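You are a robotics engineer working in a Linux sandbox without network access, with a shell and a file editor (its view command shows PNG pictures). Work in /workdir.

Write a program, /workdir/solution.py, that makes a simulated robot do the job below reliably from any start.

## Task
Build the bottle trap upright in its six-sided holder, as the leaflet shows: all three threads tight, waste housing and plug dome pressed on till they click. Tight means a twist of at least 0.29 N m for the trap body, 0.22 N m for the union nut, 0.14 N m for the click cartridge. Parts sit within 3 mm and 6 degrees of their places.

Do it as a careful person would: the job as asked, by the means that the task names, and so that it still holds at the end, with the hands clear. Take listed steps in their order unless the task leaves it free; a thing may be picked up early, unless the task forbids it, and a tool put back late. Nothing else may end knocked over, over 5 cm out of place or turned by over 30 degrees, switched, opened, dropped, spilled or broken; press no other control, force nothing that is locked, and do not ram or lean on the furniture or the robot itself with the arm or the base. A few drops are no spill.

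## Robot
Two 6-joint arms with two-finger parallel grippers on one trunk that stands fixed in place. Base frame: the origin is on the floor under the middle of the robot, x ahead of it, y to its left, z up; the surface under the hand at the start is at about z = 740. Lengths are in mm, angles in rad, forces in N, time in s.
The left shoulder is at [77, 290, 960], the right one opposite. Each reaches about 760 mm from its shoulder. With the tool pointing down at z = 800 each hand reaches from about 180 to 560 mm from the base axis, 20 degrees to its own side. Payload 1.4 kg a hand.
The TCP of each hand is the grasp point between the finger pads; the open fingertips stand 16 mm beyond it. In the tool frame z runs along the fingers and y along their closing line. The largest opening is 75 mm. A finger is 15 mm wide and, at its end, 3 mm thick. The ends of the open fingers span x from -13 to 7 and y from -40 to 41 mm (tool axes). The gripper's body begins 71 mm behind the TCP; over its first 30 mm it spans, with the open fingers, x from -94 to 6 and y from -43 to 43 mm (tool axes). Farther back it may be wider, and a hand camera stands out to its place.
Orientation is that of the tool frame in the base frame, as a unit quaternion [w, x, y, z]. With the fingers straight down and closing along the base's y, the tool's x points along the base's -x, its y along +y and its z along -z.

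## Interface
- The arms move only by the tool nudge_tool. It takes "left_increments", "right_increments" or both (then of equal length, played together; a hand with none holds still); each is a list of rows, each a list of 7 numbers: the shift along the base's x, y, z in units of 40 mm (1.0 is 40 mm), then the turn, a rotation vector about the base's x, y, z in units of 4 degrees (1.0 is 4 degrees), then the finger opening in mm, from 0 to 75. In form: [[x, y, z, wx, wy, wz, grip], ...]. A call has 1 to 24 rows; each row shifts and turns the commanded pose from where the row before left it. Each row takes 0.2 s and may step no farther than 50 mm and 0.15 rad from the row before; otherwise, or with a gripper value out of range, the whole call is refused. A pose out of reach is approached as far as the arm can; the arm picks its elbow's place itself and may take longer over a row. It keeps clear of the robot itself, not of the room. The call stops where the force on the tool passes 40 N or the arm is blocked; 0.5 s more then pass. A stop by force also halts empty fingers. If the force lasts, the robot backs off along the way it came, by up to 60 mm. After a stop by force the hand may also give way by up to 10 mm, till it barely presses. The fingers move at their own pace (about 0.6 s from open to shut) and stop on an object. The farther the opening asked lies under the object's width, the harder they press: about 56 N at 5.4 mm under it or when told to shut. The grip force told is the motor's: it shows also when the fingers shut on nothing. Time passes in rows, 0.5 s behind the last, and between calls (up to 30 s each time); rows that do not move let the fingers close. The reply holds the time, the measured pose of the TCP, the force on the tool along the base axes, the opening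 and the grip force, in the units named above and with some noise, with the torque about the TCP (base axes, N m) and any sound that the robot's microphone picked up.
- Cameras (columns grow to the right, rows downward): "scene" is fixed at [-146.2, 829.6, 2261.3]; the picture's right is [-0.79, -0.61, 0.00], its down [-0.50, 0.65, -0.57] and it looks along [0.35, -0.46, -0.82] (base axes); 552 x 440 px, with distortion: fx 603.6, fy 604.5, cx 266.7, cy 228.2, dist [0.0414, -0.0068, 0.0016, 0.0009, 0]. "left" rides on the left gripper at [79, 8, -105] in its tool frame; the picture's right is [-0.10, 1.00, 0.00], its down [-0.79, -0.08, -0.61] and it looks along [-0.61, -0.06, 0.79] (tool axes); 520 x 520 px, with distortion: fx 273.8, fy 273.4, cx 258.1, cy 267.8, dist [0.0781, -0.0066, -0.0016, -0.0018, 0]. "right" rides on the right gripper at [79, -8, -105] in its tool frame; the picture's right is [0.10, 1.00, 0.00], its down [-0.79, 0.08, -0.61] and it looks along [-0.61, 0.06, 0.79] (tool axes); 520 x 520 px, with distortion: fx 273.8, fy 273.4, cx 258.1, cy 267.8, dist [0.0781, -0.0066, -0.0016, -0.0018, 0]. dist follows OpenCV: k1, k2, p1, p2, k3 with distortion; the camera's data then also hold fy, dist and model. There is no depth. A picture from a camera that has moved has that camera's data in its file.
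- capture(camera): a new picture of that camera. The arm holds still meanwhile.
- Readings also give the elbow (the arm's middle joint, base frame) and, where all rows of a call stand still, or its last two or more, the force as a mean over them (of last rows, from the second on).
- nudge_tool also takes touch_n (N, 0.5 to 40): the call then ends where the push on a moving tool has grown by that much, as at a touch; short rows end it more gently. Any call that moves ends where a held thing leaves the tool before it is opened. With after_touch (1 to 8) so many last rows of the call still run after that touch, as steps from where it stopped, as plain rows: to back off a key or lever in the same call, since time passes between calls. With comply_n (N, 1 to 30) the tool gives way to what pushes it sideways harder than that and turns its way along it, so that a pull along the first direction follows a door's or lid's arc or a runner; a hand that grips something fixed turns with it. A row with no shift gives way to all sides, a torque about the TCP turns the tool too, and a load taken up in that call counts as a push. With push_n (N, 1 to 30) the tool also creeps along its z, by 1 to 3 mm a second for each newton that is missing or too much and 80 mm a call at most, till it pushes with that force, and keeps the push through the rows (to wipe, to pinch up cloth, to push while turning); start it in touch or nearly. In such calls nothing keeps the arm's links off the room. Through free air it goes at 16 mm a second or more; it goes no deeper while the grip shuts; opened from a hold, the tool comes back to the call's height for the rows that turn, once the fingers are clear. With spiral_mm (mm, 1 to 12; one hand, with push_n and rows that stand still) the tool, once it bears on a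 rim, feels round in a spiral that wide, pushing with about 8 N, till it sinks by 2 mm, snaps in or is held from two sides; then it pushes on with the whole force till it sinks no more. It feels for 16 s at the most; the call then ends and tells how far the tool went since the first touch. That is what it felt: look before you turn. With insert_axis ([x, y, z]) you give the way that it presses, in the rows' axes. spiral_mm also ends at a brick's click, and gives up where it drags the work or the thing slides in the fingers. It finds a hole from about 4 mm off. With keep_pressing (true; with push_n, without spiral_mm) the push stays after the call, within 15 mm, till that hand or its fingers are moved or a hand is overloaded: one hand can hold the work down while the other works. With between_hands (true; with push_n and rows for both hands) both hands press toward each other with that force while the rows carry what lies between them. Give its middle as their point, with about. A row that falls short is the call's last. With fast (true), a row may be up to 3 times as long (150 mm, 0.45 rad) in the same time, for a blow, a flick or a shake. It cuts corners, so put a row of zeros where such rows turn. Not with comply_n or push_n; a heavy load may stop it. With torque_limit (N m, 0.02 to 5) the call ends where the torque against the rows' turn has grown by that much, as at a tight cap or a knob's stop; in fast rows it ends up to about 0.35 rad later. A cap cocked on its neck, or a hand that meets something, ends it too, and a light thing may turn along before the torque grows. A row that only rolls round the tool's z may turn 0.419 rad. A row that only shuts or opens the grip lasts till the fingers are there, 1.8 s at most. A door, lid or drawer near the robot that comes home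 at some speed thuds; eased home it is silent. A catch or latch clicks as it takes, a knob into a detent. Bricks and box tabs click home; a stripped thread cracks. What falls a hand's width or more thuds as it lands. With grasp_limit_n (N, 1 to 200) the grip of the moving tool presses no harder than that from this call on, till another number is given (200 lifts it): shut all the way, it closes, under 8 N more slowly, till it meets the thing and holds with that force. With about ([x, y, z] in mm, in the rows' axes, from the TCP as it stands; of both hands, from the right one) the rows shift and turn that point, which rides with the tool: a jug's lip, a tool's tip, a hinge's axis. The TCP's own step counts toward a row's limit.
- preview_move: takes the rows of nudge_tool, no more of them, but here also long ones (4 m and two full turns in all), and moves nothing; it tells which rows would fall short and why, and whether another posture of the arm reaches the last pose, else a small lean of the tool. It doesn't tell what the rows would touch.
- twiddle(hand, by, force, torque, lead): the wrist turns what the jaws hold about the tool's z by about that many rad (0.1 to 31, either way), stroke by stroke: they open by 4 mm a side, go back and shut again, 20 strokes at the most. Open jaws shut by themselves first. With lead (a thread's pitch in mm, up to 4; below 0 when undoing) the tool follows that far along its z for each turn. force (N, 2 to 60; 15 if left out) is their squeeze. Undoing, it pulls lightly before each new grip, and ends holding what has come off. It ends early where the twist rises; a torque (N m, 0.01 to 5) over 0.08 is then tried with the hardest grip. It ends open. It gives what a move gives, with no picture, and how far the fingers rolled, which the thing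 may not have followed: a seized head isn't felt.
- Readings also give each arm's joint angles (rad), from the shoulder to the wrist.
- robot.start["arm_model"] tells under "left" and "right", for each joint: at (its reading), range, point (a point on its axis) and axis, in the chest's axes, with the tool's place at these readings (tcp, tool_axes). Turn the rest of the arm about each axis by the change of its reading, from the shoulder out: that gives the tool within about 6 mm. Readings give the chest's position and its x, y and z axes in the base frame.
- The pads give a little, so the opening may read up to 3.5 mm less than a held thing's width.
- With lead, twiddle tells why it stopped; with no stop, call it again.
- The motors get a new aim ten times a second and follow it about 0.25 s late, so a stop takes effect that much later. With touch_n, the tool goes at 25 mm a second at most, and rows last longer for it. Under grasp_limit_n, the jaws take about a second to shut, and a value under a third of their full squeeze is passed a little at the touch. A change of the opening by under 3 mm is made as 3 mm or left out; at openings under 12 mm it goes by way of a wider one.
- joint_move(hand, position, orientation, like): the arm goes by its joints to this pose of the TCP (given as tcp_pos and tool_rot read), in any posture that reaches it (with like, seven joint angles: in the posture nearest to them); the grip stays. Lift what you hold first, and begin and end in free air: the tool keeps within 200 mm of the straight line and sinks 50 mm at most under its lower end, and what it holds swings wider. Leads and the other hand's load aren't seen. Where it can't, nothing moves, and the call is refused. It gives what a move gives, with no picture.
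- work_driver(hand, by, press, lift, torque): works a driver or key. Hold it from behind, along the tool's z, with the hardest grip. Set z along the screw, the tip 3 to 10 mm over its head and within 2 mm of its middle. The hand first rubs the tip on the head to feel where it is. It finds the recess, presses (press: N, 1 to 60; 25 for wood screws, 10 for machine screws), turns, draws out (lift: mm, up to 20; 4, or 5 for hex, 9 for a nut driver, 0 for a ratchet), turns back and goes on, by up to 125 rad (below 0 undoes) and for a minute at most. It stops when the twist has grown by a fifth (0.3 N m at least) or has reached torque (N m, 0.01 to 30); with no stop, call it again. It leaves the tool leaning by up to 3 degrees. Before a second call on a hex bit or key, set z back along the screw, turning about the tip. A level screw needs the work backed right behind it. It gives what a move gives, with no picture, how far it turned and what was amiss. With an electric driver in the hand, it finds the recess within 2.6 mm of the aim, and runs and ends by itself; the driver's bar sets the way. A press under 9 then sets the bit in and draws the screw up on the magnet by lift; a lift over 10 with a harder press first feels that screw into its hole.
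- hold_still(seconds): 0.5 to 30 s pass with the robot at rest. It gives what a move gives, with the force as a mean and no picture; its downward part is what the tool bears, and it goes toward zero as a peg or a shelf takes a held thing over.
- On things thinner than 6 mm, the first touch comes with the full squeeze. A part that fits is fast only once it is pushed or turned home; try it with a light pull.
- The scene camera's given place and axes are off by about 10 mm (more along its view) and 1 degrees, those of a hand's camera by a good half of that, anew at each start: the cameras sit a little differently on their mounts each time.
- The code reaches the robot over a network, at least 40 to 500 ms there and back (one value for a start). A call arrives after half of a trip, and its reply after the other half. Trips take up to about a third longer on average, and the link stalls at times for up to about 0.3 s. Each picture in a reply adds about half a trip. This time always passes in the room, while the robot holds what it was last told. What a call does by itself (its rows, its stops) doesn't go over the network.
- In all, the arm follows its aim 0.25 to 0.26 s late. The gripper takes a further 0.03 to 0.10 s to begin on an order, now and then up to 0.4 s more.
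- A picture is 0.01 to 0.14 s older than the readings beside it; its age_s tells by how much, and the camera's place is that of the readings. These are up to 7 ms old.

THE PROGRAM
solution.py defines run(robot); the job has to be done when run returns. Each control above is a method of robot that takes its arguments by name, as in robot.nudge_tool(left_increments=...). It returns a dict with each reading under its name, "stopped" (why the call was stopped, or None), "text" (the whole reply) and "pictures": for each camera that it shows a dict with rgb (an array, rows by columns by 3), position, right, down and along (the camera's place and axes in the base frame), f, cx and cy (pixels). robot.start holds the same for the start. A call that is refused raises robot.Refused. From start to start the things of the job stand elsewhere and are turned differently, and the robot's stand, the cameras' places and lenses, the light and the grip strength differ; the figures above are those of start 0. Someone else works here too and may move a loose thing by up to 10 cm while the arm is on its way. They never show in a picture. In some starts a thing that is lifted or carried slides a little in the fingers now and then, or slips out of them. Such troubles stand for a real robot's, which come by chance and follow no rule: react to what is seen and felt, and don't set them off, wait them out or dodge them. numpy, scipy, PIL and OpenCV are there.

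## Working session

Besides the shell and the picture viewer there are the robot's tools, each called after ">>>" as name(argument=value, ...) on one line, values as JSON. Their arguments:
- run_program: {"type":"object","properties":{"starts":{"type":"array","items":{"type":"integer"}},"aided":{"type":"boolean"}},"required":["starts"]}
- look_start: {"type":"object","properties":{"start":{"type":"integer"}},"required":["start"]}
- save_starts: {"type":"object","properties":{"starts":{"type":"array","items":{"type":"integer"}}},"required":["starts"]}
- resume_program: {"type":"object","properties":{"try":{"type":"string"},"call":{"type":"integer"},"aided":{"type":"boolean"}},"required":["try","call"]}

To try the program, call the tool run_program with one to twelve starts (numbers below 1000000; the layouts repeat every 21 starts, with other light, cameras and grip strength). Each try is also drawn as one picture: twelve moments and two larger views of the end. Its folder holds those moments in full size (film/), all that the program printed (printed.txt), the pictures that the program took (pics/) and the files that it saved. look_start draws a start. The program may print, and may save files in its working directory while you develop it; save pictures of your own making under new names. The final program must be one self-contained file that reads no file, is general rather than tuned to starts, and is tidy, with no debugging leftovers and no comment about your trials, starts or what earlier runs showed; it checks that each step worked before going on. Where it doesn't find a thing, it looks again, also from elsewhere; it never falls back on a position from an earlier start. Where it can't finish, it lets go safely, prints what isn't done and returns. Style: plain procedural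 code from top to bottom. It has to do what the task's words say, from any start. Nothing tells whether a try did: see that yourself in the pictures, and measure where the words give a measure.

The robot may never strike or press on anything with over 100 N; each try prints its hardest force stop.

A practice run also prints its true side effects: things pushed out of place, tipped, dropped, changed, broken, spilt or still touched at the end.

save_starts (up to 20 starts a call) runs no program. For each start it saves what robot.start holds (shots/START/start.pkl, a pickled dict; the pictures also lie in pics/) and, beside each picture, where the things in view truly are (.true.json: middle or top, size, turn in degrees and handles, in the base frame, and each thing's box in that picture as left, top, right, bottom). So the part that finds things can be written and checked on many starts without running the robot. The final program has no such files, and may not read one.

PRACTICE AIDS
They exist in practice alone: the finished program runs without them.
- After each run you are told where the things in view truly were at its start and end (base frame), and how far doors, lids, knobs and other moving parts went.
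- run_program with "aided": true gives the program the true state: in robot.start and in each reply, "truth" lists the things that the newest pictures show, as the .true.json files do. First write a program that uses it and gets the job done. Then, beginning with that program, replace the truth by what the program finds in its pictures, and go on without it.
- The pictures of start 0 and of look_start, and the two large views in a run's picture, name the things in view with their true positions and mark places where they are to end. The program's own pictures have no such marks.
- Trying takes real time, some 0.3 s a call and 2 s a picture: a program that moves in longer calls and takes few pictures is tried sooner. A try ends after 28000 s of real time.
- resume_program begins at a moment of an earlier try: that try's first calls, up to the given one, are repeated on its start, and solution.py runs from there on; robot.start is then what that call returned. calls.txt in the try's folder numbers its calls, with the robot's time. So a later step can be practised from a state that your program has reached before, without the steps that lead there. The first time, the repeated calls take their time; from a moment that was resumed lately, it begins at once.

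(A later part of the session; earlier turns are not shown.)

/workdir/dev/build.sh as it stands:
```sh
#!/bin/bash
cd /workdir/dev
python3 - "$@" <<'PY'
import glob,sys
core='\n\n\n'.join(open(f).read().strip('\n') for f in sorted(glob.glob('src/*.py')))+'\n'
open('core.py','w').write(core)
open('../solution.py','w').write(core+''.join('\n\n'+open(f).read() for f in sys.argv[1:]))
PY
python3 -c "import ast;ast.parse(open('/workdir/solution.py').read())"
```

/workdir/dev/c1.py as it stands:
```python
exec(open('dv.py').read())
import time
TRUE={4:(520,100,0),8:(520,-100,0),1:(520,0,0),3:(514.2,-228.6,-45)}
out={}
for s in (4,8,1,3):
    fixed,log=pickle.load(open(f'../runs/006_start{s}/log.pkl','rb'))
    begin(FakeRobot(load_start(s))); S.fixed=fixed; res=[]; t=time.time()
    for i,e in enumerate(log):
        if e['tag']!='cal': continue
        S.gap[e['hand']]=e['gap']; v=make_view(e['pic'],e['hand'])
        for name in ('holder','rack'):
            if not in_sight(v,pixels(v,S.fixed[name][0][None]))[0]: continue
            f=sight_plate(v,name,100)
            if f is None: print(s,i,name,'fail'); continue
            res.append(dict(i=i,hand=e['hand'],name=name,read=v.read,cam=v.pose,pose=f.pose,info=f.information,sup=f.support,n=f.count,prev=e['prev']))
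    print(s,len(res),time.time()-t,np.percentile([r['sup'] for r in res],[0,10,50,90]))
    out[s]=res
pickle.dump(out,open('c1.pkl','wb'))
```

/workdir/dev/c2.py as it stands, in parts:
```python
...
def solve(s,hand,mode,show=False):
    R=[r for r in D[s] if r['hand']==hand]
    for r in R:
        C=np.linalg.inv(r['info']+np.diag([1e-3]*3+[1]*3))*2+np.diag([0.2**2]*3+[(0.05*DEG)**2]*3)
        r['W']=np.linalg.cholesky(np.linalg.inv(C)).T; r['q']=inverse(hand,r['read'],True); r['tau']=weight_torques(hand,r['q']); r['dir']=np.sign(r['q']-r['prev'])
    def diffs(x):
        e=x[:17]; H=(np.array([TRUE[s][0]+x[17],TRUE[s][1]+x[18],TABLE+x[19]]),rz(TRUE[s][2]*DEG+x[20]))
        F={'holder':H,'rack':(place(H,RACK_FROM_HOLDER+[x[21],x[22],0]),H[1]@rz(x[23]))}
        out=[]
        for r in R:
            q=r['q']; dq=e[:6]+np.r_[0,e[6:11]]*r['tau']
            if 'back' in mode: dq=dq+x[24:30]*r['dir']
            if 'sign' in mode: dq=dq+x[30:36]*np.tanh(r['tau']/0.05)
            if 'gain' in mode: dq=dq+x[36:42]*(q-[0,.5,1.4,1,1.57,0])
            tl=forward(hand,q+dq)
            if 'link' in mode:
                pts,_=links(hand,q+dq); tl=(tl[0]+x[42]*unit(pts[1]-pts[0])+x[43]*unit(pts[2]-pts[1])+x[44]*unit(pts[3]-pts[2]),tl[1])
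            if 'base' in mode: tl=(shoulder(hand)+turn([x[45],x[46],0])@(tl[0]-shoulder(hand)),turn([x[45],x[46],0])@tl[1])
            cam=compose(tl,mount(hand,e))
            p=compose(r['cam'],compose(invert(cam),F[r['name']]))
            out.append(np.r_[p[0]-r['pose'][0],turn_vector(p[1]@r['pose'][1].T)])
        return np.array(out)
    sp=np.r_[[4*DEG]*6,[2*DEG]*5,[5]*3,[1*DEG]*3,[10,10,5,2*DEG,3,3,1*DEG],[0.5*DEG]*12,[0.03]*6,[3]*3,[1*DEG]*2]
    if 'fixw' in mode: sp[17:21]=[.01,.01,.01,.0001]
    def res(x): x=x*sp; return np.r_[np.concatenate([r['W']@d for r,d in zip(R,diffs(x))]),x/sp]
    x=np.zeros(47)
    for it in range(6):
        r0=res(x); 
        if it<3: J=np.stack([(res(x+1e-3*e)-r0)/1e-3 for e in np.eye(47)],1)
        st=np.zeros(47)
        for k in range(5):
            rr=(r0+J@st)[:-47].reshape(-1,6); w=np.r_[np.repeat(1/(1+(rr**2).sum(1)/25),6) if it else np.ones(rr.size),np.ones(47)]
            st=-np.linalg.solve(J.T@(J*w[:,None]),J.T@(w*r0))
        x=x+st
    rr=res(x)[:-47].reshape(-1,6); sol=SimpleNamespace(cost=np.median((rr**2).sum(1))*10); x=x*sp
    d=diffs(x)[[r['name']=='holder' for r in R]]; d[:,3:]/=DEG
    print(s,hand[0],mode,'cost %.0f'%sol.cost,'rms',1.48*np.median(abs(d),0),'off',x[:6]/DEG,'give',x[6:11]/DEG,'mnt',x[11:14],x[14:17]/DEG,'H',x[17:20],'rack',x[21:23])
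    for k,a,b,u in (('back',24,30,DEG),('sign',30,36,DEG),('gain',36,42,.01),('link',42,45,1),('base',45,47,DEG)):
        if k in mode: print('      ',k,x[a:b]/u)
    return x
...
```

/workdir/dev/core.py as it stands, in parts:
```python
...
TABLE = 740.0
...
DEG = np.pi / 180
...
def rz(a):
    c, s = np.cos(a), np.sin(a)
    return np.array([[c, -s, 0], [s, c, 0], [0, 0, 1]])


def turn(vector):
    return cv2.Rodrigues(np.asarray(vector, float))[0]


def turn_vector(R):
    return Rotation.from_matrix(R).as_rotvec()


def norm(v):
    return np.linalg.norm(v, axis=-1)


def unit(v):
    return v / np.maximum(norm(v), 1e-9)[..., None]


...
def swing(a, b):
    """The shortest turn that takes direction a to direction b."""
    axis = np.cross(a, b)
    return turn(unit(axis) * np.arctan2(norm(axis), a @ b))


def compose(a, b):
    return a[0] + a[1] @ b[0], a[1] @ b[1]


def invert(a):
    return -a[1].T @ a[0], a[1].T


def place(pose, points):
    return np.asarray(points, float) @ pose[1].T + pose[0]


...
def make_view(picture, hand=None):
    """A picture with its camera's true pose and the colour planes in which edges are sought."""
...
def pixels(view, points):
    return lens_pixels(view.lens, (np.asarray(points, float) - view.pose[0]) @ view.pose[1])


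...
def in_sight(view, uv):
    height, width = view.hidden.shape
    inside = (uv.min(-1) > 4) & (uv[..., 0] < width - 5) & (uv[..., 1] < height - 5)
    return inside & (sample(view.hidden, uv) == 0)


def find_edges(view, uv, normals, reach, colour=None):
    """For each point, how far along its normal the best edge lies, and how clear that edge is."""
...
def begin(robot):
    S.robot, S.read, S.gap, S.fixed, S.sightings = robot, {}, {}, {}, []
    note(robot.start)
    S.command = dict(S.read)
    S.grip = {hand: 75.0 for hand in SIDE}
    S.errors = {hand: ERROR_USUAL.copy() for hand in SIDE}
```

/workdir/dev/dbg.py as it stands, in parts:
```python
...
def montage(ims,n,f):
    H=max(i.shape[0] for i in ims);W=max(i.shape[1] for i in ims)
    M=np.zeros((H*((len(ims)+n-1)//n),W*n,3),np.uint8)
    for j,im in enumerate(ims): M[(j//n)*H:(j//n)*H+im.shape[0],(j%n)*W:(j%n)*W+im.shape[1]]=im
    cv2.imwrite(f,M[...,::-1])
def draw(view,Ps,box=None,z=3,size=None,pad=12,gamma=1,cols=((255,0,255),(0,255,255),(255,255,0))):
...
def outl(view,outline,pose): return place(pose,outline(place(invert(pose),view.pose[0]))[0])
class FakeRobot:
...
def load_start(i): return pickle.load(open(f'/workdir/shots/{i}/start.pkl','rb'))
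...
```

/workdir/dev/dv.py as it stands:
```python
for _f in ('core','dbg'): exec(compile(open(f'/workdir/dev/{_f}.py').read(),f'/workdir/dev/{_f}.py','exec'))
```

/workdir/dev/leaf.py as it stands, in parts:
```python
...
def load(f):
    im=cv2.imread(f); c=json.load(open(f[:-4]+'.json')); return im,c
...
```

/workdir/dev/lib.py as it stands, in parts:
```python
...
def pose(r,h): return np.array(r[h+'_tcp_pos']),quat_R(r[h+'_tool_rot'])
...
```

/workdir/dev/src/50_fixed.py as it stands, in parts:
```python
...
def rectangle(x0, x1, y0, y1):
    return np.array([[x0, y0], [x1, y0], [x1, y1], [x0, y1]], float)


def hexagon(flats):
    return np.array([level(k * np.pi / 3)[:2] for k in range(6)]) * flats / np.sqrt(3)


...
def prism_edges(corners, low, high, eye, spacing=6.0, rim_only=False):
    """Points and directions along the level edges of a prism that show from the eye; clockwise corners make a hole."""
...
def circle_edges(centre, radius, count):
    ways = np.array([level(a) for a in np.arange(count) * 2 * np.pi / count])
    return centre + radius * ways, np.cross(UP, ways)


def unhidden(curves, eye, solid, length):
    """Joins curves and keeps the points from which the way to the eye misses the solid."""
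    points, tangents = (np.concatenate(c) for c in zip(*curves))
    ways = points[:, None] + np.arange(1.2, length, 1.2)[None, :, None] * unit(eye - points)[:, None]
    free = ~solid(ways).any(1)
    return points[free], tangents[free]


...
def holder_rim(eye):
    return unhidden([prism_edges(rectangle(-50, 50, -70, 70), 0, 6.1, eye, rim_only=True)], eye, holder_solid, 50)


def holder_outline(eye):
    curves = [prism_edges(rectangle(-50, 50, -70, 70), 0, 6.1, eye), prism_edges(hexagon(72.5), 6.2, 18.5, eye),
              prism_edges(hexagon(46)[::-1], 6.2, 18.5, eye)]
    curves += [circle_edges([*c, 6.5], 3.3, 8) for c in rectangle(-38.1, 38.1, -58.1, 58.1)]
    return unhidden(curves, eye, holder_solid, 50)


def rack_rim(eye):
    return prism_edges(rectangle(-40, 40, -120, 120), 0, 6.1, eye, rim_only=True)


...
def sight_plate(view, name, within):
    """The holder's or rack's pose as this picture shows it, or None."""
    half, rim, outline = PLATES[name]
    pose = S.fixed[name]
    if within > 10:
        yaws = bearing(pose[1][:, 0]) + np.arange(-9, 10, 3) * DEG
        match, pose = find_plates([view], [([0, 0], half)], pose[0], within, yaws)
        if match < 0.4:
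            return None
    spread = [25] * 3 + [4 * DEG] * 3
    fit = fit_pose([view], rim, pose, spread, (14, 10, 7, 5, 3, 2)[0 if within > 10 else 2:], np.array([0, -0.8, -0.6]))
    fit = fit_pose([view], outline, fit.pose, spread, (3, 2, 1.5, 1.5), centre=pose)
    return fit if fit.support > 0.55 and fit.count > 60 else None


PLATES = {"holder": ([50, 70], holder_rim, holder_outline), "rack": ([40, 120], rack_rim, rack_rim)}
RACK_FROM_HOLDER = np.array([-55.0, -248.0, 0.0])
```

```bash
cd /workdir/dev && cat > t2.py <<'EOF'
exec(open('dv.py').read())
D=pickle.load(open('c1.pkl','rb')); s=8
fixed,log=pickle.load(open(f'../runs/006_start{s}/log.pkl','rb')); begin(FakeRobot(load_start(s)))
R=sorted([r for r in D[s] if r['name']=='rack'],key=lambda r:norm(r['cam'][0]-place(r['pose'],[0,-60,0])))[:4]
ims=[]
for r in R:
    v=make_view(log[r['i']]['pic'],r['hand']); ims.append(draw(v,outl(v,rack_rim,r['pose']),size=700))
montage(ims,2,'a.png')
ims=[]
for s in (4,8):
  fixed,log=pickle.load(open(f'../runs/006_start{s}/log.pkl','rb'))
  ims+=[(255*(e['pic']['rgb']/255)**0.6).astype(np.uint8)[:330] for e in log if e['tag']=='mutual'][:5 if s==4 else 1]
montage(ims,3,'b.png')
EOF
python3 t2.py
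```

```text
(no output)
```

View /workdir/dev/a.png

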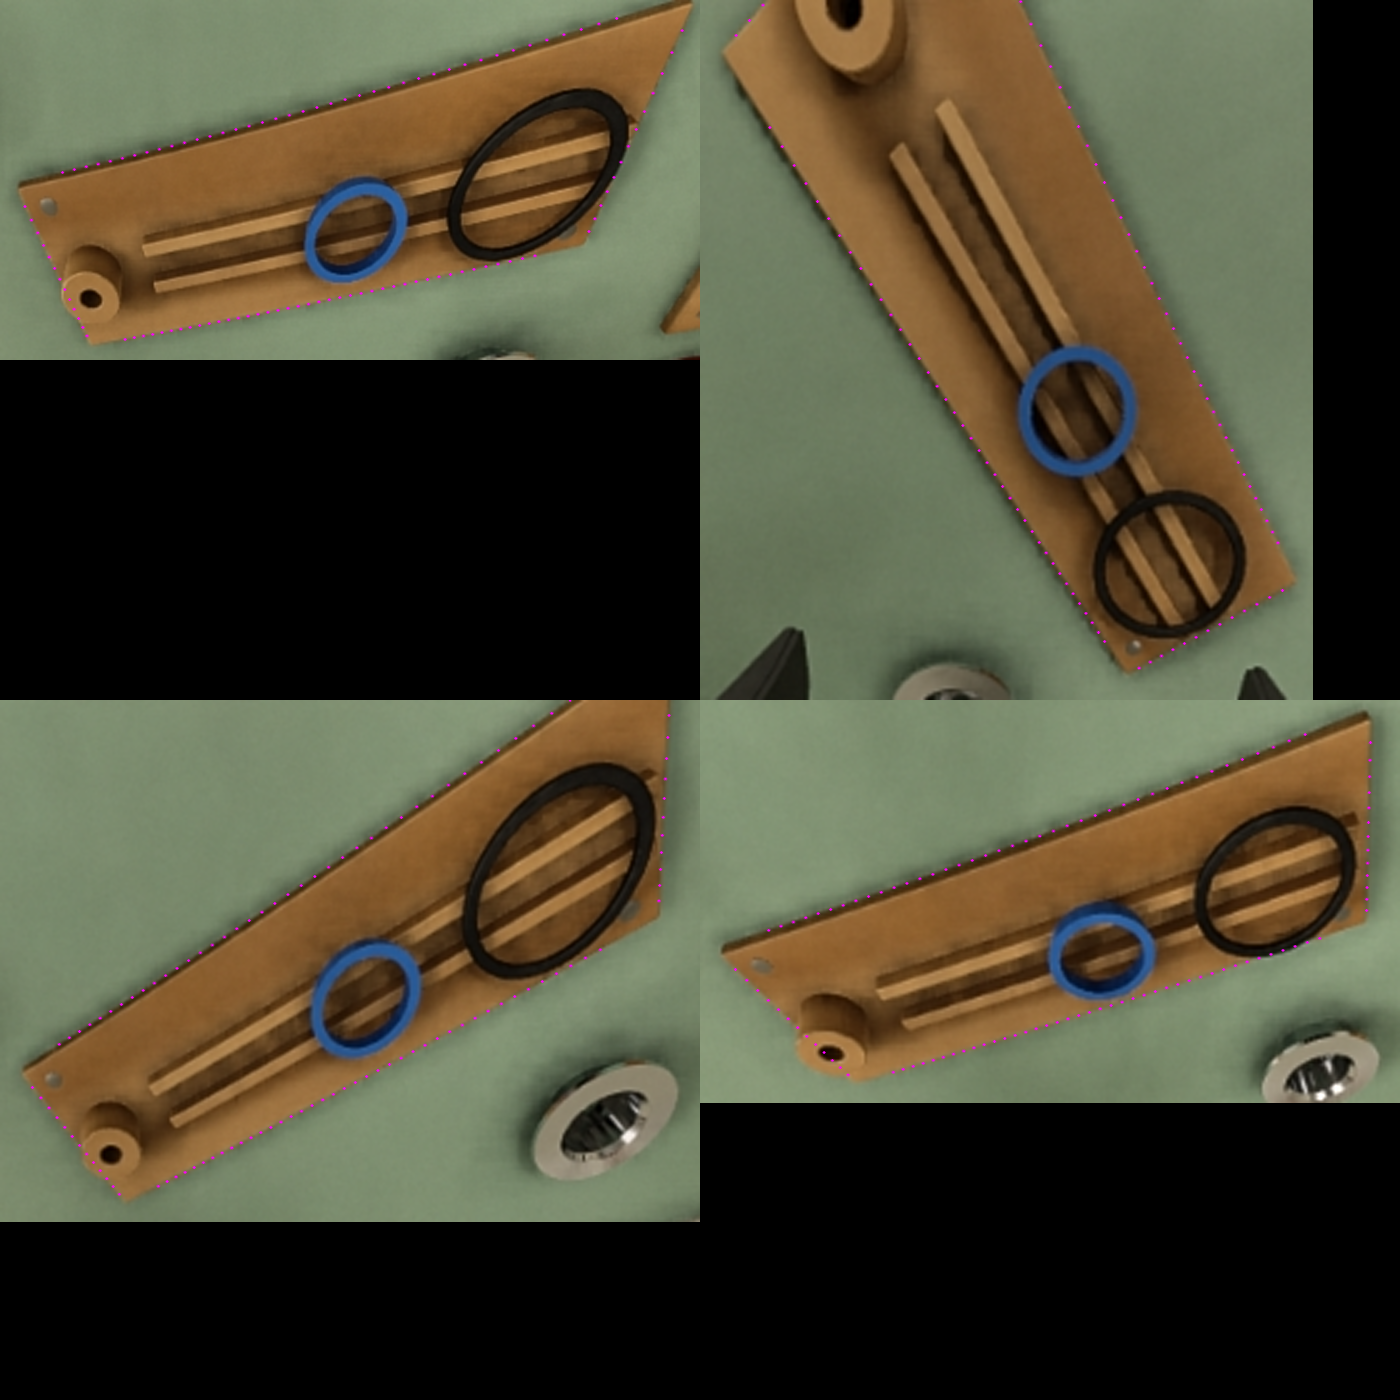

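View /workdir/dev/b.png

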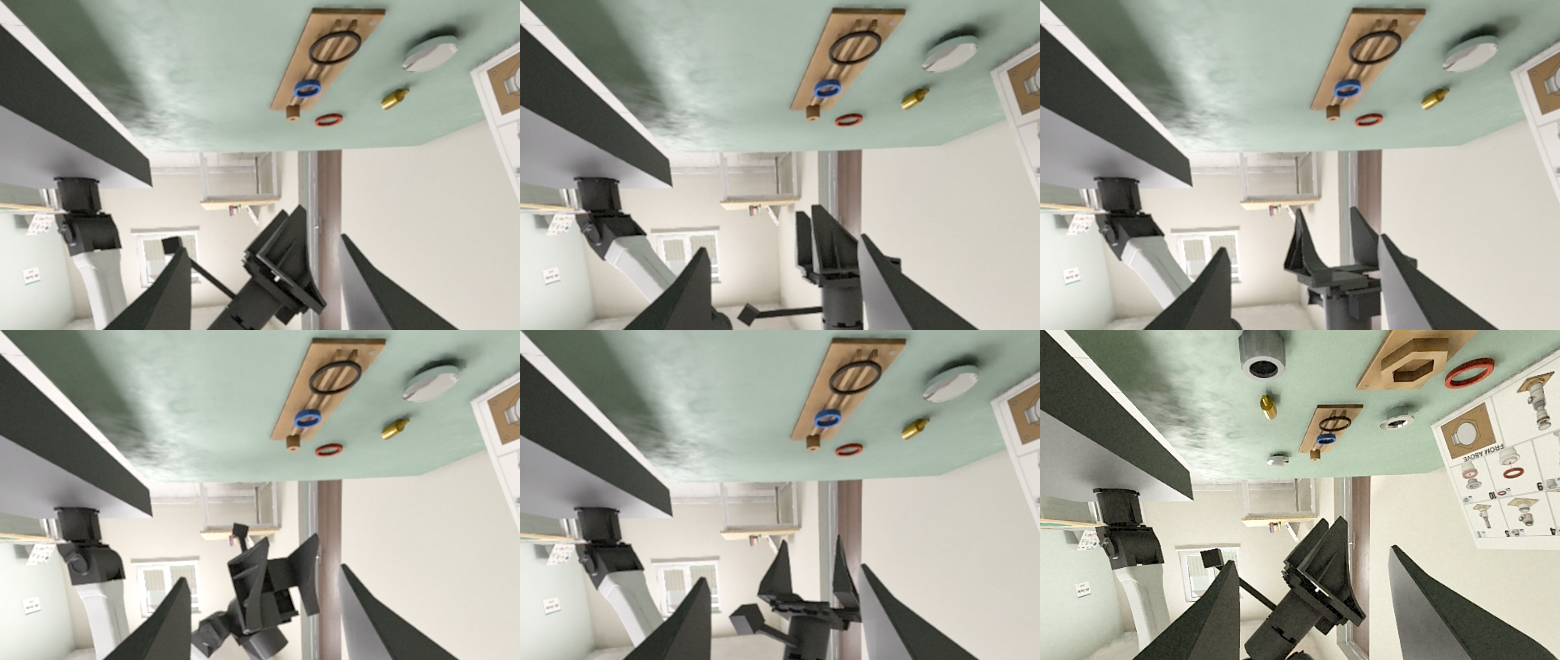

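```bash
cd /workdir/dev
cat > dimba.py <<'EOF'
from scipy.spatial import cKDTree
import scipy.sparse as sp_, scipy.sparse.linalg as spl
def dim_ba(items,dims,make,dsd,poses,psd,views,vsd,reaches,colour=None,verbose=True):
    """items: (view index, pose key, outline name). make(dims)->dict of outlines. poses dict key->pose, psd key->spread; vsd spread of the view poses (or None)"""
    keys=list(poses); nd=len(dims); names=list(dims); d=np.array([dims[k] for k in names],float); d0=d.copy()
    dsd=np.array([dsd.get(k,3.) for k in names]); p0=dict(poses); v0=[v.pose for v in views]
    N=nd+6*len(keys)+6*len(views)
    for reach in reaches:
        O=make(dict(zip(names,d))); Os=[make(dict(zip(names,d+0.05*e))) for e in np.eye(nd)]
        rows=[];M=[];W=[];own=[]
        for n,(vi,key,on) in enumerate(items):
            v=views[vi]; pose=poses[key]; eye=place(invert(pose),v.pose[0]); P,T=O[on](eye)
            if len(P)==0: continue
            X=place(pose,P); uv=pixels(v,X); ok=in_sight(v,uv)
            if ok.sum()<5: continue
            P,T,X,uv=P[ok],T[ok],X[ok],uv[ok]
            nr=unit(pixels(v,X+0.05*T@pose[1].T)-uv)[:,::-1]*[-1,1]
            m,w=find_edges(v,uv,nr,reach,colour)
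            sh=np.stack([((pixels(v,X+0.05*e)-uv)*nr).sum(1)/0.05 for e in np.eye(3)],1)
            J=np.zeros((len(P),N),np.float32)
            for k in range(nd):
                P2=Os[k][on](eye)[0]; dist,j=cKDTree(P2).query(P); J[:,k]=np.where(dist<0.3,(((P2[j]-P)@pose[1].T)*sh).sum(1)/0.05,0)
            a=nd+6*keys.index(key); J[:,a:a+6]=np.hstack([sh,np.cross(X-pose[0],sh)])
            a=nd+6*len(keys)+6*vi; J[:,a:a+6]=-np.hstack([sh,np.cross(X-v.pose[0],sh)])
            rows.append(sp_.csr_matrix(J));M.append(m);W.append(w);own+= [n]*len(m)
        J=sp_.vstack(rows).astype(float);M=np.concatenate(M);W=np.concatenate(W)
        dv=lambda a,b:np.r_[a[0]-b[0],turn_vector(a[1]@b[1].T)]
        stray=np.concatenate([d-d0]+[dv(poses[k],p0[k]) for k in keys]+[dv(v.pose,p) for v,p in zip(views,v0)])
        pr=np.concatenate([dsd]+[psd[k] for k in keys]+[vsd]*len(views))**-2.
        st=np.zeros(N)
        for sc in (reach,reach/2,reach/3,reach/4):
            t=W/(1+((M-J@st)/sc)**2)**2
            st=np.linalg.solve((J.T@sp_.diags(t)@J).toarray()+np.diag(pr),J.T@(t*M)-pr*stray)
        d=d+st[:nd]
        for i,k in enumerate(keys): s=st[nd+6*i:][:6]; poses[k]=(poses[k][0]+s[:3],turn(s[3:])@poses[k][1])
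        for i,v in enumerate(views): s=st[nd+6*len(keys)+6*i:][:6]; v.pose=(v.pose[0]+s[:3],turn(s[3:])@v.pose[1])
        res=np.abs(M-J@st)[W>0.3]
    dims=dict(zip(names,d.round(2).tolist()))
    if verbose: print('res %.3f'%np.median(res),dims)
    return dims
EOF
cat > c3.py <<'EOF'
exec(open('dv.py').read()); exec(open('dimba.py').read())
import sys
D=pickle.load(open('c1.pkl','rb'))
TRUE={4:(520,100,0),8:(520,-100,0),1:(520,0,0),3:(514.2,-228.6,-45)}
def make(d):
    def ho(eye):
        c=[prism_edges(rectangle(-d['hx'],d['hx'],-70,70),0,d['t'],eye,6.1),prism_edges(hexagon(d['fo']),d['t'],d['h'],eye),prism_edges(hexagon(d['fi'])[::-1],d['t'],d['h'],eye)]
        c+=[circle_edges([*c,d['t']+0.4],3.3,8) for c in rectangle(-d['sx'],d['sx'],-d['sy'],d['sy'])]
        return unhidden(c,eye,holder_solid,50)
    def ra(eye):
        c=[prism_edges(rectangle(-d['rx'],d['rx'],-d['ry'],d['ry']),0,d['t'],eye,6.1)]
        for s in (1,-1): c.append(prism_edges(rectangle(s*d['ro']-d['rw'],s*d['ro']+d['rw'],d['r0'],d['r1']),d['rh'],d['rh'],eye,6.1,True))
        c+=[circle_edges([s*d['qx'],s*d['qy'],d['t']+.4],3.3,8) for s in (1,-1)]+[circle_edges([0,d['by'],d['bh']],d['br'],14),circle_edges([0,d['by'],d['bh']],d['bi'],8)]
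        return unhidden(c,eye,lambda p:(np.hypot(p[...,0],p[...,1]+106)<11)&(p[...,2]<23),40)
    return dict(holder=ho,rack=ra)
for s in eval(sys.argv[1]):
    fixed,log=pickle.load(open(f'../runs/006_start{s}/log.pkl','rb')); begin(FakeRobot(load_start(s)))
    H=(np.array([*TRUE[s][:2],TABLE]),rz(TRUE[s][2]*DEG)); poses={'holder':H,'rack':(place(H,[-55.5,-250,0]),H[1])}
    views=[];items=[];idx=[]
    for i in sorted({r['i'] for r in D[s]}):
        rs=[r for r in D[s] if r['i']==i]
        if len(rs)<2: continue
        v=make_view(log[i]['pic'],rs[0]['hand']); v.pose=compose(H,compose(invert(rs[0]['pose']),v.pose))
        # swing about the holder so that the rack's middle lies where it was seen
        seen=place(compose(H,invert(rs[0]['pose'])),rs[1]['pose'][0]); R=swing(unit(seen-H[0]),unit(poses['rack'][0]-H[0]))
        v.pose=(H[0]+R@(v.pose[0]-H[0]),R@v.pose[1])
        items+=[(len(views),'holder','holder'),(len(views),'rack','rack')]; views.append(v); idx.append(i)
    dims=dict(hx=50,t=6.1,fo=72.5,fi=46,h=18.5,sx=38.1,sy=58.1,rx=40,ry=120,ro=9,rw=3,r0=-80,r1=110,rh=14,qx=30,qy=110,by=-106,bh=25,br=11,bi=4)
    dims=dim_ba(items,dims,make,{},poses,{'holder':np.ones(6)*1e-4,'rack':np.array([5,5,1e-3,1e-5,1e-5,.02])},views,np.array([30]*3+[.1]*3),(5,4,3,3,2,1.5,1.5))
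    print(s,len(views),compose(invert(H),poses['rack'])[0])
    pickle.dump([(i,v.hand,v.read,v.pose) for i,v in zip(idx,views)],open(f'c3_{s}.pkl','wb'))
    O=make(dims); vs=sorted(views,key=lambda v:norm(v.pose[0]-poses['rack'][0]))[:2]
    montage([draw(v,outl(v,O['rack'],poses['rack']),size=700) for v in vs],2,f'a{s}.png')
EOF
export OMP_NUM_THREADS=1; (python3 c3.py 4,8 > o1.txt & python3 c3.py 1,3 > o2.txt; wait); cat o1.txt o2.txt
```

```text
res 0.180 {'hx': 49.85, 't': 4.82, 'fo': 72.17, 'fi': 45.51, 'h': 17.78, 'sx': 38.03, 'sy': 58.04, 'rx': 39.86, 'ry': 120.05, 'ro': 8.94, 'rw': 3.11, 'r0': -75.06, 'r1': 109.95, 'rh': 12.5, 'qx': 30.72, 'qy': 110.04, 'by': -102.11, 'bh': 25.81, 'br': 13.01, 'bi': 4.07}
4 21 [ -55.31 -249.91   -0.  ]
res 0.152 {'hx': 49.96, 't': 5.53, 'fo': 72.17, 'fi': 46.17, 'h': 18.35, 'sx': 38.15, 'sy': 58.2, 'rx': 39.76, 'ry': 120.1, 'ro': 8.97, 'rw': 2.89, 'r0': -75.3, 'r1': 110.44, 'rh': 13.11, 'qx': 30.88, 'qy': 110.18, 'by': -102.37, 'bh': 26.41, 'br': 12.86, 'bi': 4.44}
8 23 [ -55.92 -249.95   -0.  ]
res 0.180 {'hx': 49.74, 't': 5.33, 'fo': 72.03, 'fi': 45.96, 'h': 18.06, 'sx': 37.98, 'sy': 57.9, 'rx': 39.68, 'ry': 120.19, 'ro': 8.92, 'rw': 3.0, 'r0': -75.17, 'r1': 110.65, 'rh': 12.95, 'qx': 30.75, 'qy': 109.89, 'by': -102.31, 'bh': 26.26, 'br': 12.86, 'bi': 4.22}
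1 19 [ -55.51 -249.33   -0.  ]
res 0.213 {'hx': 50.16, 't': 4.51, 'fo': 72.62, 'fi': 45.16, 'h': 17.51, 'sx': 37.65, 'sy': 58.11, 'rx': 39.91, 'ry': 120.15, 'ro': 8.93, 'rw': 3.17, 'r0': -75.48, 'r1': 113.04, 'rh': 12.19, 'qx': 30.64, 'qy': 109.68, 'by': -102.28, 'bh': 25.49, 'br': 13.09, 'bi': 4.17}
3 18 [ -55.87 -249.67   -0.  ]
```

View /workdir/dev/a8.png

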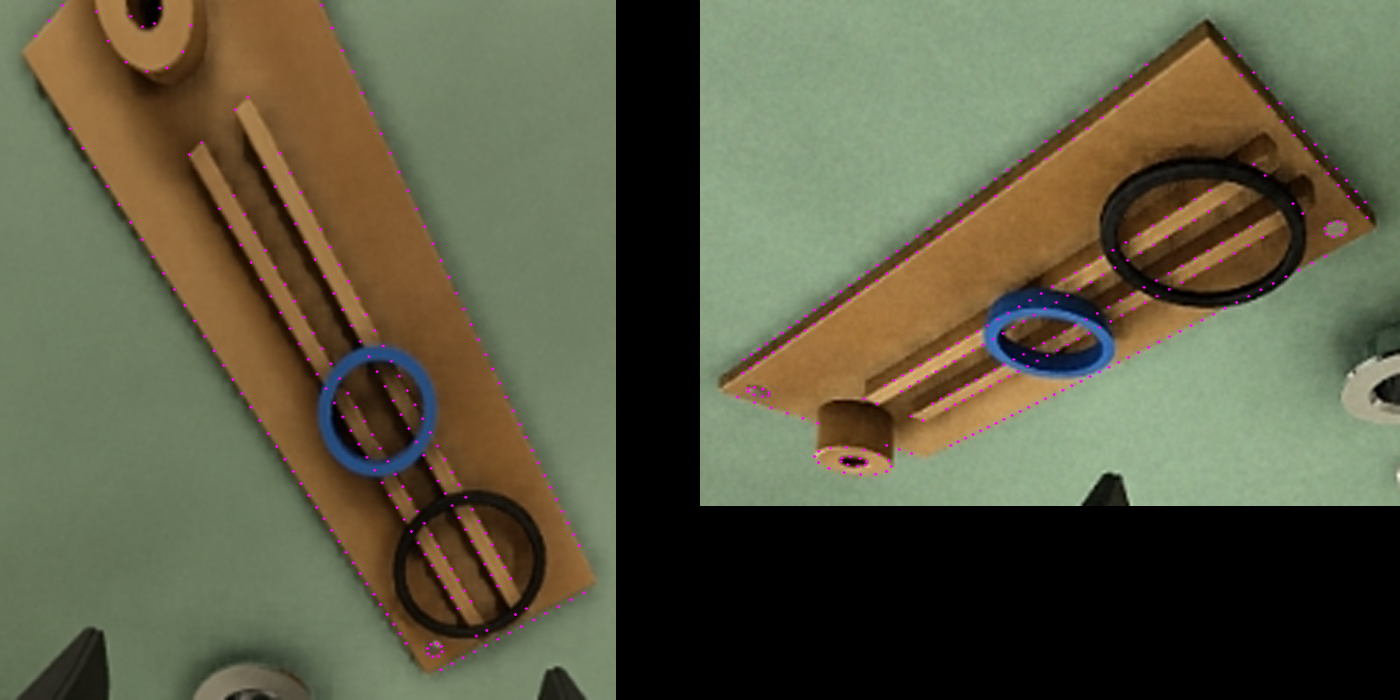

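```bash
cd /workdir/dev && python3 - <<'EOF'
s=open('src/50_fixed.py').read()
s=s.replace("prism_edges(rectangle(-50, 50, -70, 70), 0, 6.1, eye, rim_only=True)","prism_edges(rectangle(-50, 50, -70, 70), 0.9, 6.2, eye, rim_only=True)")
s=s.replace("""prism_edges(rectangle(-50, 50, -70, 70), 0, 6.1, eye), prism_edges(hexagon(72.5), 6.2, 18.5, eye),
              prism_edges(hexagon(46)[::-1], 6.2, 18.5, eye)]""","""prism_edges(rectangle(-49.9, 49.9, -70, 70), 0.9, 6.2, eye, 9), prism_edges(hexagon(72.2), 6.2, 19, eye),
              prism_edges(hexagon(45.8)[::-1], 6.2, 19, eye)]""")
s=s.replace("[*c, 6.5], 3.3, 8) for c in rectangle(-38.1, 38.1, -58.1, 58.1)","[*c, 6.6], 3.3, 8) for c in rectangle(-38, 38, -58, 58)")
s=s.replace("""def rack_rim(eye):
    return prism_edges(rectangle(-40, 40, -120, 120), 0, 6.1, eye, rim_only=True)
""","""def bush_solid(points):
    return (norm(points[..., :2] - BUSH[:2]) < 13) & (points[..., 2] < BUSH[2] - 0.5)


def rack_rim(eye):
    return unhidden([prism_edges(rectangle(-40, 40, -120, 120), 0.9, 6.2, eye, rim_only=True)], eye, bush_solid, 60)


def rack_outline(eye):
    curves = [prism_edges(rectangle(-39.8, 39.8, -120.1, 120.1), 0.9, 6.2, eye, 9)]
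    curves += [prism_edges(rectangle(x - 3, x + 3, -75.2, 110.3), 14, 14, eye, 9, True) for x in (-9, 9)]
    curves += [circle_edges([30.8 * s, 110 * s, 6.6], 3.3, 8) for s in (1, -1)]
    curves += [circle_edges(BUSH, 13, 14), circle_edges(BUSH, 4.2, 8)]
    return unhidden(curves, eye, bush_solid, 60)
""")
s=s.replace('"rack": ([40, 120], rack_rim, rack_rim)','"rack": ([40, 120], rack_rim, rack_outline)').replace("[-55.0, -248.0, 0.0])","[-55.0, -250.0, 0.0])\nBUSH = np.array([0.0, -102.2, 27.1])")
s=s.replace("fit.support > 0.55","fit.support > 0.5")
open('src/50_fixed.py','w').write(s)
s=open('c2.py').read()
s=s.replace("47","52").replace("[3]*3,[1*DEG]*2]","[3]*3,[1*DEG]*2,[0.7*DEG]*4,0.003]")
s=s.replace("np.diag([0.2**2]*3+[(0.05*DEG)**2]*3)","np.diag([0.3**2]*3+[(0.3*DEG)**2]*3)")
s=s.replace("        out=[]\n","        F={k:(F[k][0],turn([*x[47+2*i:49+2*i],0])@F[k][1]) for i,k in enumerate(F)}\n        out=[]\n",1)
s=s.replace("            out.append(np.r_[p[0]-r['pose'][0],","            out.append(np.r_[p[0]-r['pose'][0]+x[51]*(p[0]-r['cam'][0]),")
s=s.replace("'rack',x[21:23])","'rack',x[21:23],'tilt',x[47:51]/DEG,'sc %.2f'%(x[51]*100))")
s=s.replace("[10,10,5,2*DEG,3,3,1*DEG]","[10,10,5,2*DEG,.3,.3,.1*DEG]")
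open('c2.py','w').write(s)
EOF
./build.sh; python3 c1.py | grep -v fail; export OMP_NUM_THREADS=1; (python3 c2.py 4,8 plain,fixw back,sign,gain,link,base,fixw > o1.txt & python3 c2.py 1,3 plain,fixw back,sign,gain,link,base,fixw > o2.txt; wait); cat o1.txt o2.txt | sed 's/H \[.*\] rack/rack/' | tr -s ' ' | awk '/^ /{printf "%s",$0;next}{printf "\n%s",$0}'
```

```text
4 84 2.947852849960327 [0.55 0.72 0.81 0.87]
8 84 3.0080387592315674 [0.56 0.76 0.86 0.89]
1 84 2.8739919662475586 [0.63 0.75 0.83 0.88]
3 83 2.9404308795928955 [0.51 0.66 0.74 0.81]

4 l plain,fixw cost 58 rms [0.51 1.05 0.61 0.12 0.13 0.14] off [ 0.87 1.23 -1.63 1.18 3.52 1.36] give [-0.05 0.14 0.1 -1.15 -0.45] mnt [-2.39 -1.28 4.28] [0.55 0.25 0.01] rack [-0.29 -1.23] tilt [-0.23 -0.23 -0.2 -0.15] sc -0.54
4 l back,sign,gain,link,base,fixw cost 38 rms [0.29 0.78 0.44 0.13 0.27 0.12] off [ 1.03 1.62 -0.21 0.52 3.58 1.42] give [-0.07 0.09 0.82 -2.08 0.1 ] mnt [-1.98 -0.77 7.86] [ 0.67 0. -0.03] rack [ 0.17 -0.22] tilt [-0.38 -0.59 -0.33 -0.5 ] sc 0.12 back [-0.05 -0.03 -0.02 -0.02 -0.05 -0.01] sign [ 0. 0.03 -0. 0.12 -0.03 0.12] gain [-0.24 1.03 -0.1 0.52 -2.09 0.07] link [0.73 1.65 1.99] base [-0.46 -1.1 -0.38 -0.59 -0.33 -0.5 0.07]
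4 r plain,fixw cost 105 rms [0.99 1.35 1.39 0.44 0.3 0.47] off [-0.33 1.64 -3.29 1.56 1.16 1.11] give [-0. 0.35 0.02 -1.62 4.1 ] mnt [ 6.63 -4.07 -6.81] [-0.06 0.14 0.38] rack [-1.32 -1.09] tilt [ 0.32 0.4 -0.02 0.32] sc -0.34
4 r back,sign,gain,link,base,fixw cost 30 rms [0.65 0.74 0.67 0.22 0.21 0.17] off [ 0.14 1.7 -0.15 0.08 1.04 1.43] give [ 0.01 0.16 0.27 -0.52 0.32] mnt [ 5.99 -3.79 -1.53] [-0.02 0.22 0.38] rack [-0.1 -0.43] tilt [-0.46 -0.74 -0.6 -0.79] sc -0.04 back [-0.01 -0.02 -0. 0. -0.05 -0.01] sign [ 0. 0.03 -0. 0.18 0.06 0.42] gain [ 0.13 0.17 0.01 0.29 -0.95 -0.02] link [ 0.4 0.77 -1.4 ] base [-0.2 -2.28 -0.46 -0.74 -0.6 -0.79 -0.03]
8 l plain,fixw cost 146 rms [0.85 1.59 0.66 0.37 0.33 0.57] off [-0.73 3.22 -2.24 3.15 0.85 -0.58] give [-0.08 -0.04 0.31 -0.87 3.4 ] mnt [-11.56 -5.79 -1.3 ] [0.14 0.28 0.47] rack [ 0.49 -1.12] tilt [-0.24 0.58 -0.05 0.49] sc -0.42
8 l back,sign,gain,link,base,fixw cost 49 rms [0.87 0.61 0.52 0.16 0.29 0.31] off [-0.18 2.97 1.3 0.77 0.84 -0.35] give [-0.13 -0.19 2.01 -3.53 0.17] mnt [-8.44 -5.51 3.5 ] [ 0.15 -0.32 0.45] rack [ 0.21 -0.11] tilt [-0.37 -0.92 -0.31 -0.85] sc 0.01 back [ 0.02 -0.01 -0. -0.03 -0.04 -0. ] sign [0. 0.05 0.02 0.01 0.07 0.26] gain [-0.43 1.68 0.51 2.28 -2.41 -0.19] link [-0.73 0.01 2.52] base [-0.08 -1.59 -0.37 -0.92 -0.31 -0.85 0.01]
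8 r plain,fixw cost 97 rms [1.1 0.7 1.07 0.37 0.2 0.8 ] off [-1.39 1.39 -1.62 0.87 -2.17 4.31] give [ 0. 0.09 0.18 -0.17 1.15] mnt [-7.6 4.14 2.03] [ 0.4 -0.15 -0.05] rack [-2.33 -0.56] tilt [0.16 0.81 0.1 0.54] sc -0.05
8 r back,sign,gain,link,base,fixw cost 26 rms [0.5 0.63 0.35 0.25 0.24 0.16] off [-0.91 0.11 0.46 -0.33 -2.09 4.52] give [0.06 0.07 0.68 0.45 0.1 ] mnt [-7.34 4.2 8.06] [ 0.43 -0.15 -0.04] rack [-0.28 0.07] tilt [-0.71 -0.59 -0.47 -0.87] sc 0.08 back [ 0.03 -0.03 -0.02 -0. -0.04 0.05] sign [0. 0. 0.01 0.07 0.08 0.1 ] gain [ 0.53 0.14 0.37 0.73 -0.51 0.19] link [-1.81 -0.05 0.11] base [-0.69 -1.71 -0.71 -0.59 -0.47 -0.87 0.05]
1 l plain,fixw cost 64 rms [0.64 0.86 0.51 0.22 0.19 0.29] off [-0.54 1.51 -1.62 0.45 -0.78 -1.37] give [-0.02 0.15 0.07 -0.66 -0.9 ] mnt [-4.51 1.77 2.98] [-0.37 0.27 -0.09] rack [ 0.63 -0.1 ] tilt [-0.19 0.74 -0.17 0.51] sc 0.08
1 l back,sign,gain,link,base,fixw cost 37 rms [0.54 0.69 0.61 0.2 0.17 0.24] off [-0.42 0.5 0.76 -0.34 -0.76 -1.36] give [-0.04 -0. 0.25 -1.88 -0.5 ] mnt [-2.61 2.66 5.82] [-0.18 -0.05 -0.16] rack [0.18 0.03] tilt [-0.18 -0.01 -0.15 -0.16] sc -0.11 back [ 0. -0.04 -0.02 -0.03 -0.05 0.03] sign [ 0. 0.01 0.01 0.02 0.09 -0.6 ] gain [ 0.22 -0.68 -1.34 -1.03 -0.94 -0.32] link [ 0.09 -0.13 2.49] base [ 0.26 -0.54 -0.18 -0.01 -0.15 -0.16 -0.06]
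1 r plain,fixw cost 96 rms [1.44 0.92 1.61 0.24 0.41 0.86] off [ 0.32 0.35 0.41 -0.66 -0.15 -6.48] give [ 0.02 -0.14 0.19 -0.2 0.27] mnt [ 5.48 1.99 -14.23] [ 0.18 0.36 -0.61] rack [ 1.68 -1.55] tilt [-0.01 0.15 -0.36 0.49] sc -0.33
1 r back,sign,gain,link,base,fixw cost 40 rms [1.02 1.14 0.97 0.16 0.26 0.37] off [ 0.25 -1. -2.41 1.28 -0.13 -6.38] give [ 0.19 0.13 -0.95 -0.16 -0.32] mnt [ 5.22 2.3 -8.8 ] [ 0.28 0.44 -0.62] rack [ 0.86 -0.89] tilt [ 0.17 1.57 -0.07 1.6 ] sc -0.09 back [-0.01 -0.05 -0.04 -0.05 -0.03 -0.14] sign [ 0. -0.02 -0.04 0.11 0.13 -0.39] gain [-0.77 -1.88 -0.26 -1.59 -0.83 -0.27] link [ 3.72 2.91 -2.95] base [ 0.41 0.85 0.17 1.57 -0.07 1.6 -0.05]
3 l plain,fixw cost 235 rms [1.65 2.59 1.49 0.48 0.37 0.88] off [-0.4 3.04 1.69 1.4 3.09 0.44] give [-0.06 -0.63 0.95 -2.49 -2.14] mnt [ 2.83 2. -12.3 ] [-0.71 -0.38 -0.18] rack [ 0.03 -1.84] tilt [-1.19 -0.42 -0.74 -0.24] sc -0.49
3 l back,sign,gain,link,base,fixw cost 125 rms [1.64 1.78 1.31 0.5 0.17 0.61] off [0.33 3.5 3.84 0.27 3.03 0.56] give [-0. -0.84 1.64 2.48 -0.58] mnt [ 1.55 3.81 -8.5 ] [-0.48 -0.23 -0.36] rack [ 0.38 -0.41] tilt [-0.87 -0.39 -0.31 -0.13] sc 0.32 back [-0. 0.02 0.01 0.08 -0.01 0.04] sign [ 0. 0.05 0.06 0. 0.12 -0.55] gain [-1.02 -1.73 -0.71 0.47 2.04 -0.52] link [ 2.45 1.54 -1.6 ] base [-0.7 -1.23 -0.87 -0.39 -0.31 -0.13 0.18]
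3 r plain,fixw cost 45 rms [0.59 0.81 0.31 0.21 0.23 0.14] off [ 0.81 0.41 -0.5 -0.57 2.21 -2.18] give [-0. -0.05 0.6 -0. -0.09] mnt [4.65 2.72 1.85] [ 0.25 0.41 -0.4 ] rack [ 0.32 -0.53] tilt [-0.33 0.12 -0.38 0.15] sc -0.16
3 r back,sign,gain,link,base,fixw cost 33 rms [0.49 0.73 0.4 0.23 0.2 0.2 ] off [ 0.81 -0.83 0.04 -0.81 2.2 -2.18] give [ 0.15 -0.01 0.63 1.19 0.02] mnt [4.13 2.14 3.73] [ 0.16 0.55 -0.34] rack [ 0.12 -0.34] tilt [-0.23 0.19 -0.3 0.18] sc -0.05 back [ 0.02 -0.01 0. 0.01 0.04 0.02] sign [ 0. -0.01 0. 0.03 0.06 0.03] gain [ 0.09 -1.1 0.19 0.36 0.18 -0.14] link [ 1.1 2.06 -0.88] base [ 0.16 -0.62 -0.23 0.19 -0.3 0.18 -0.03]
```

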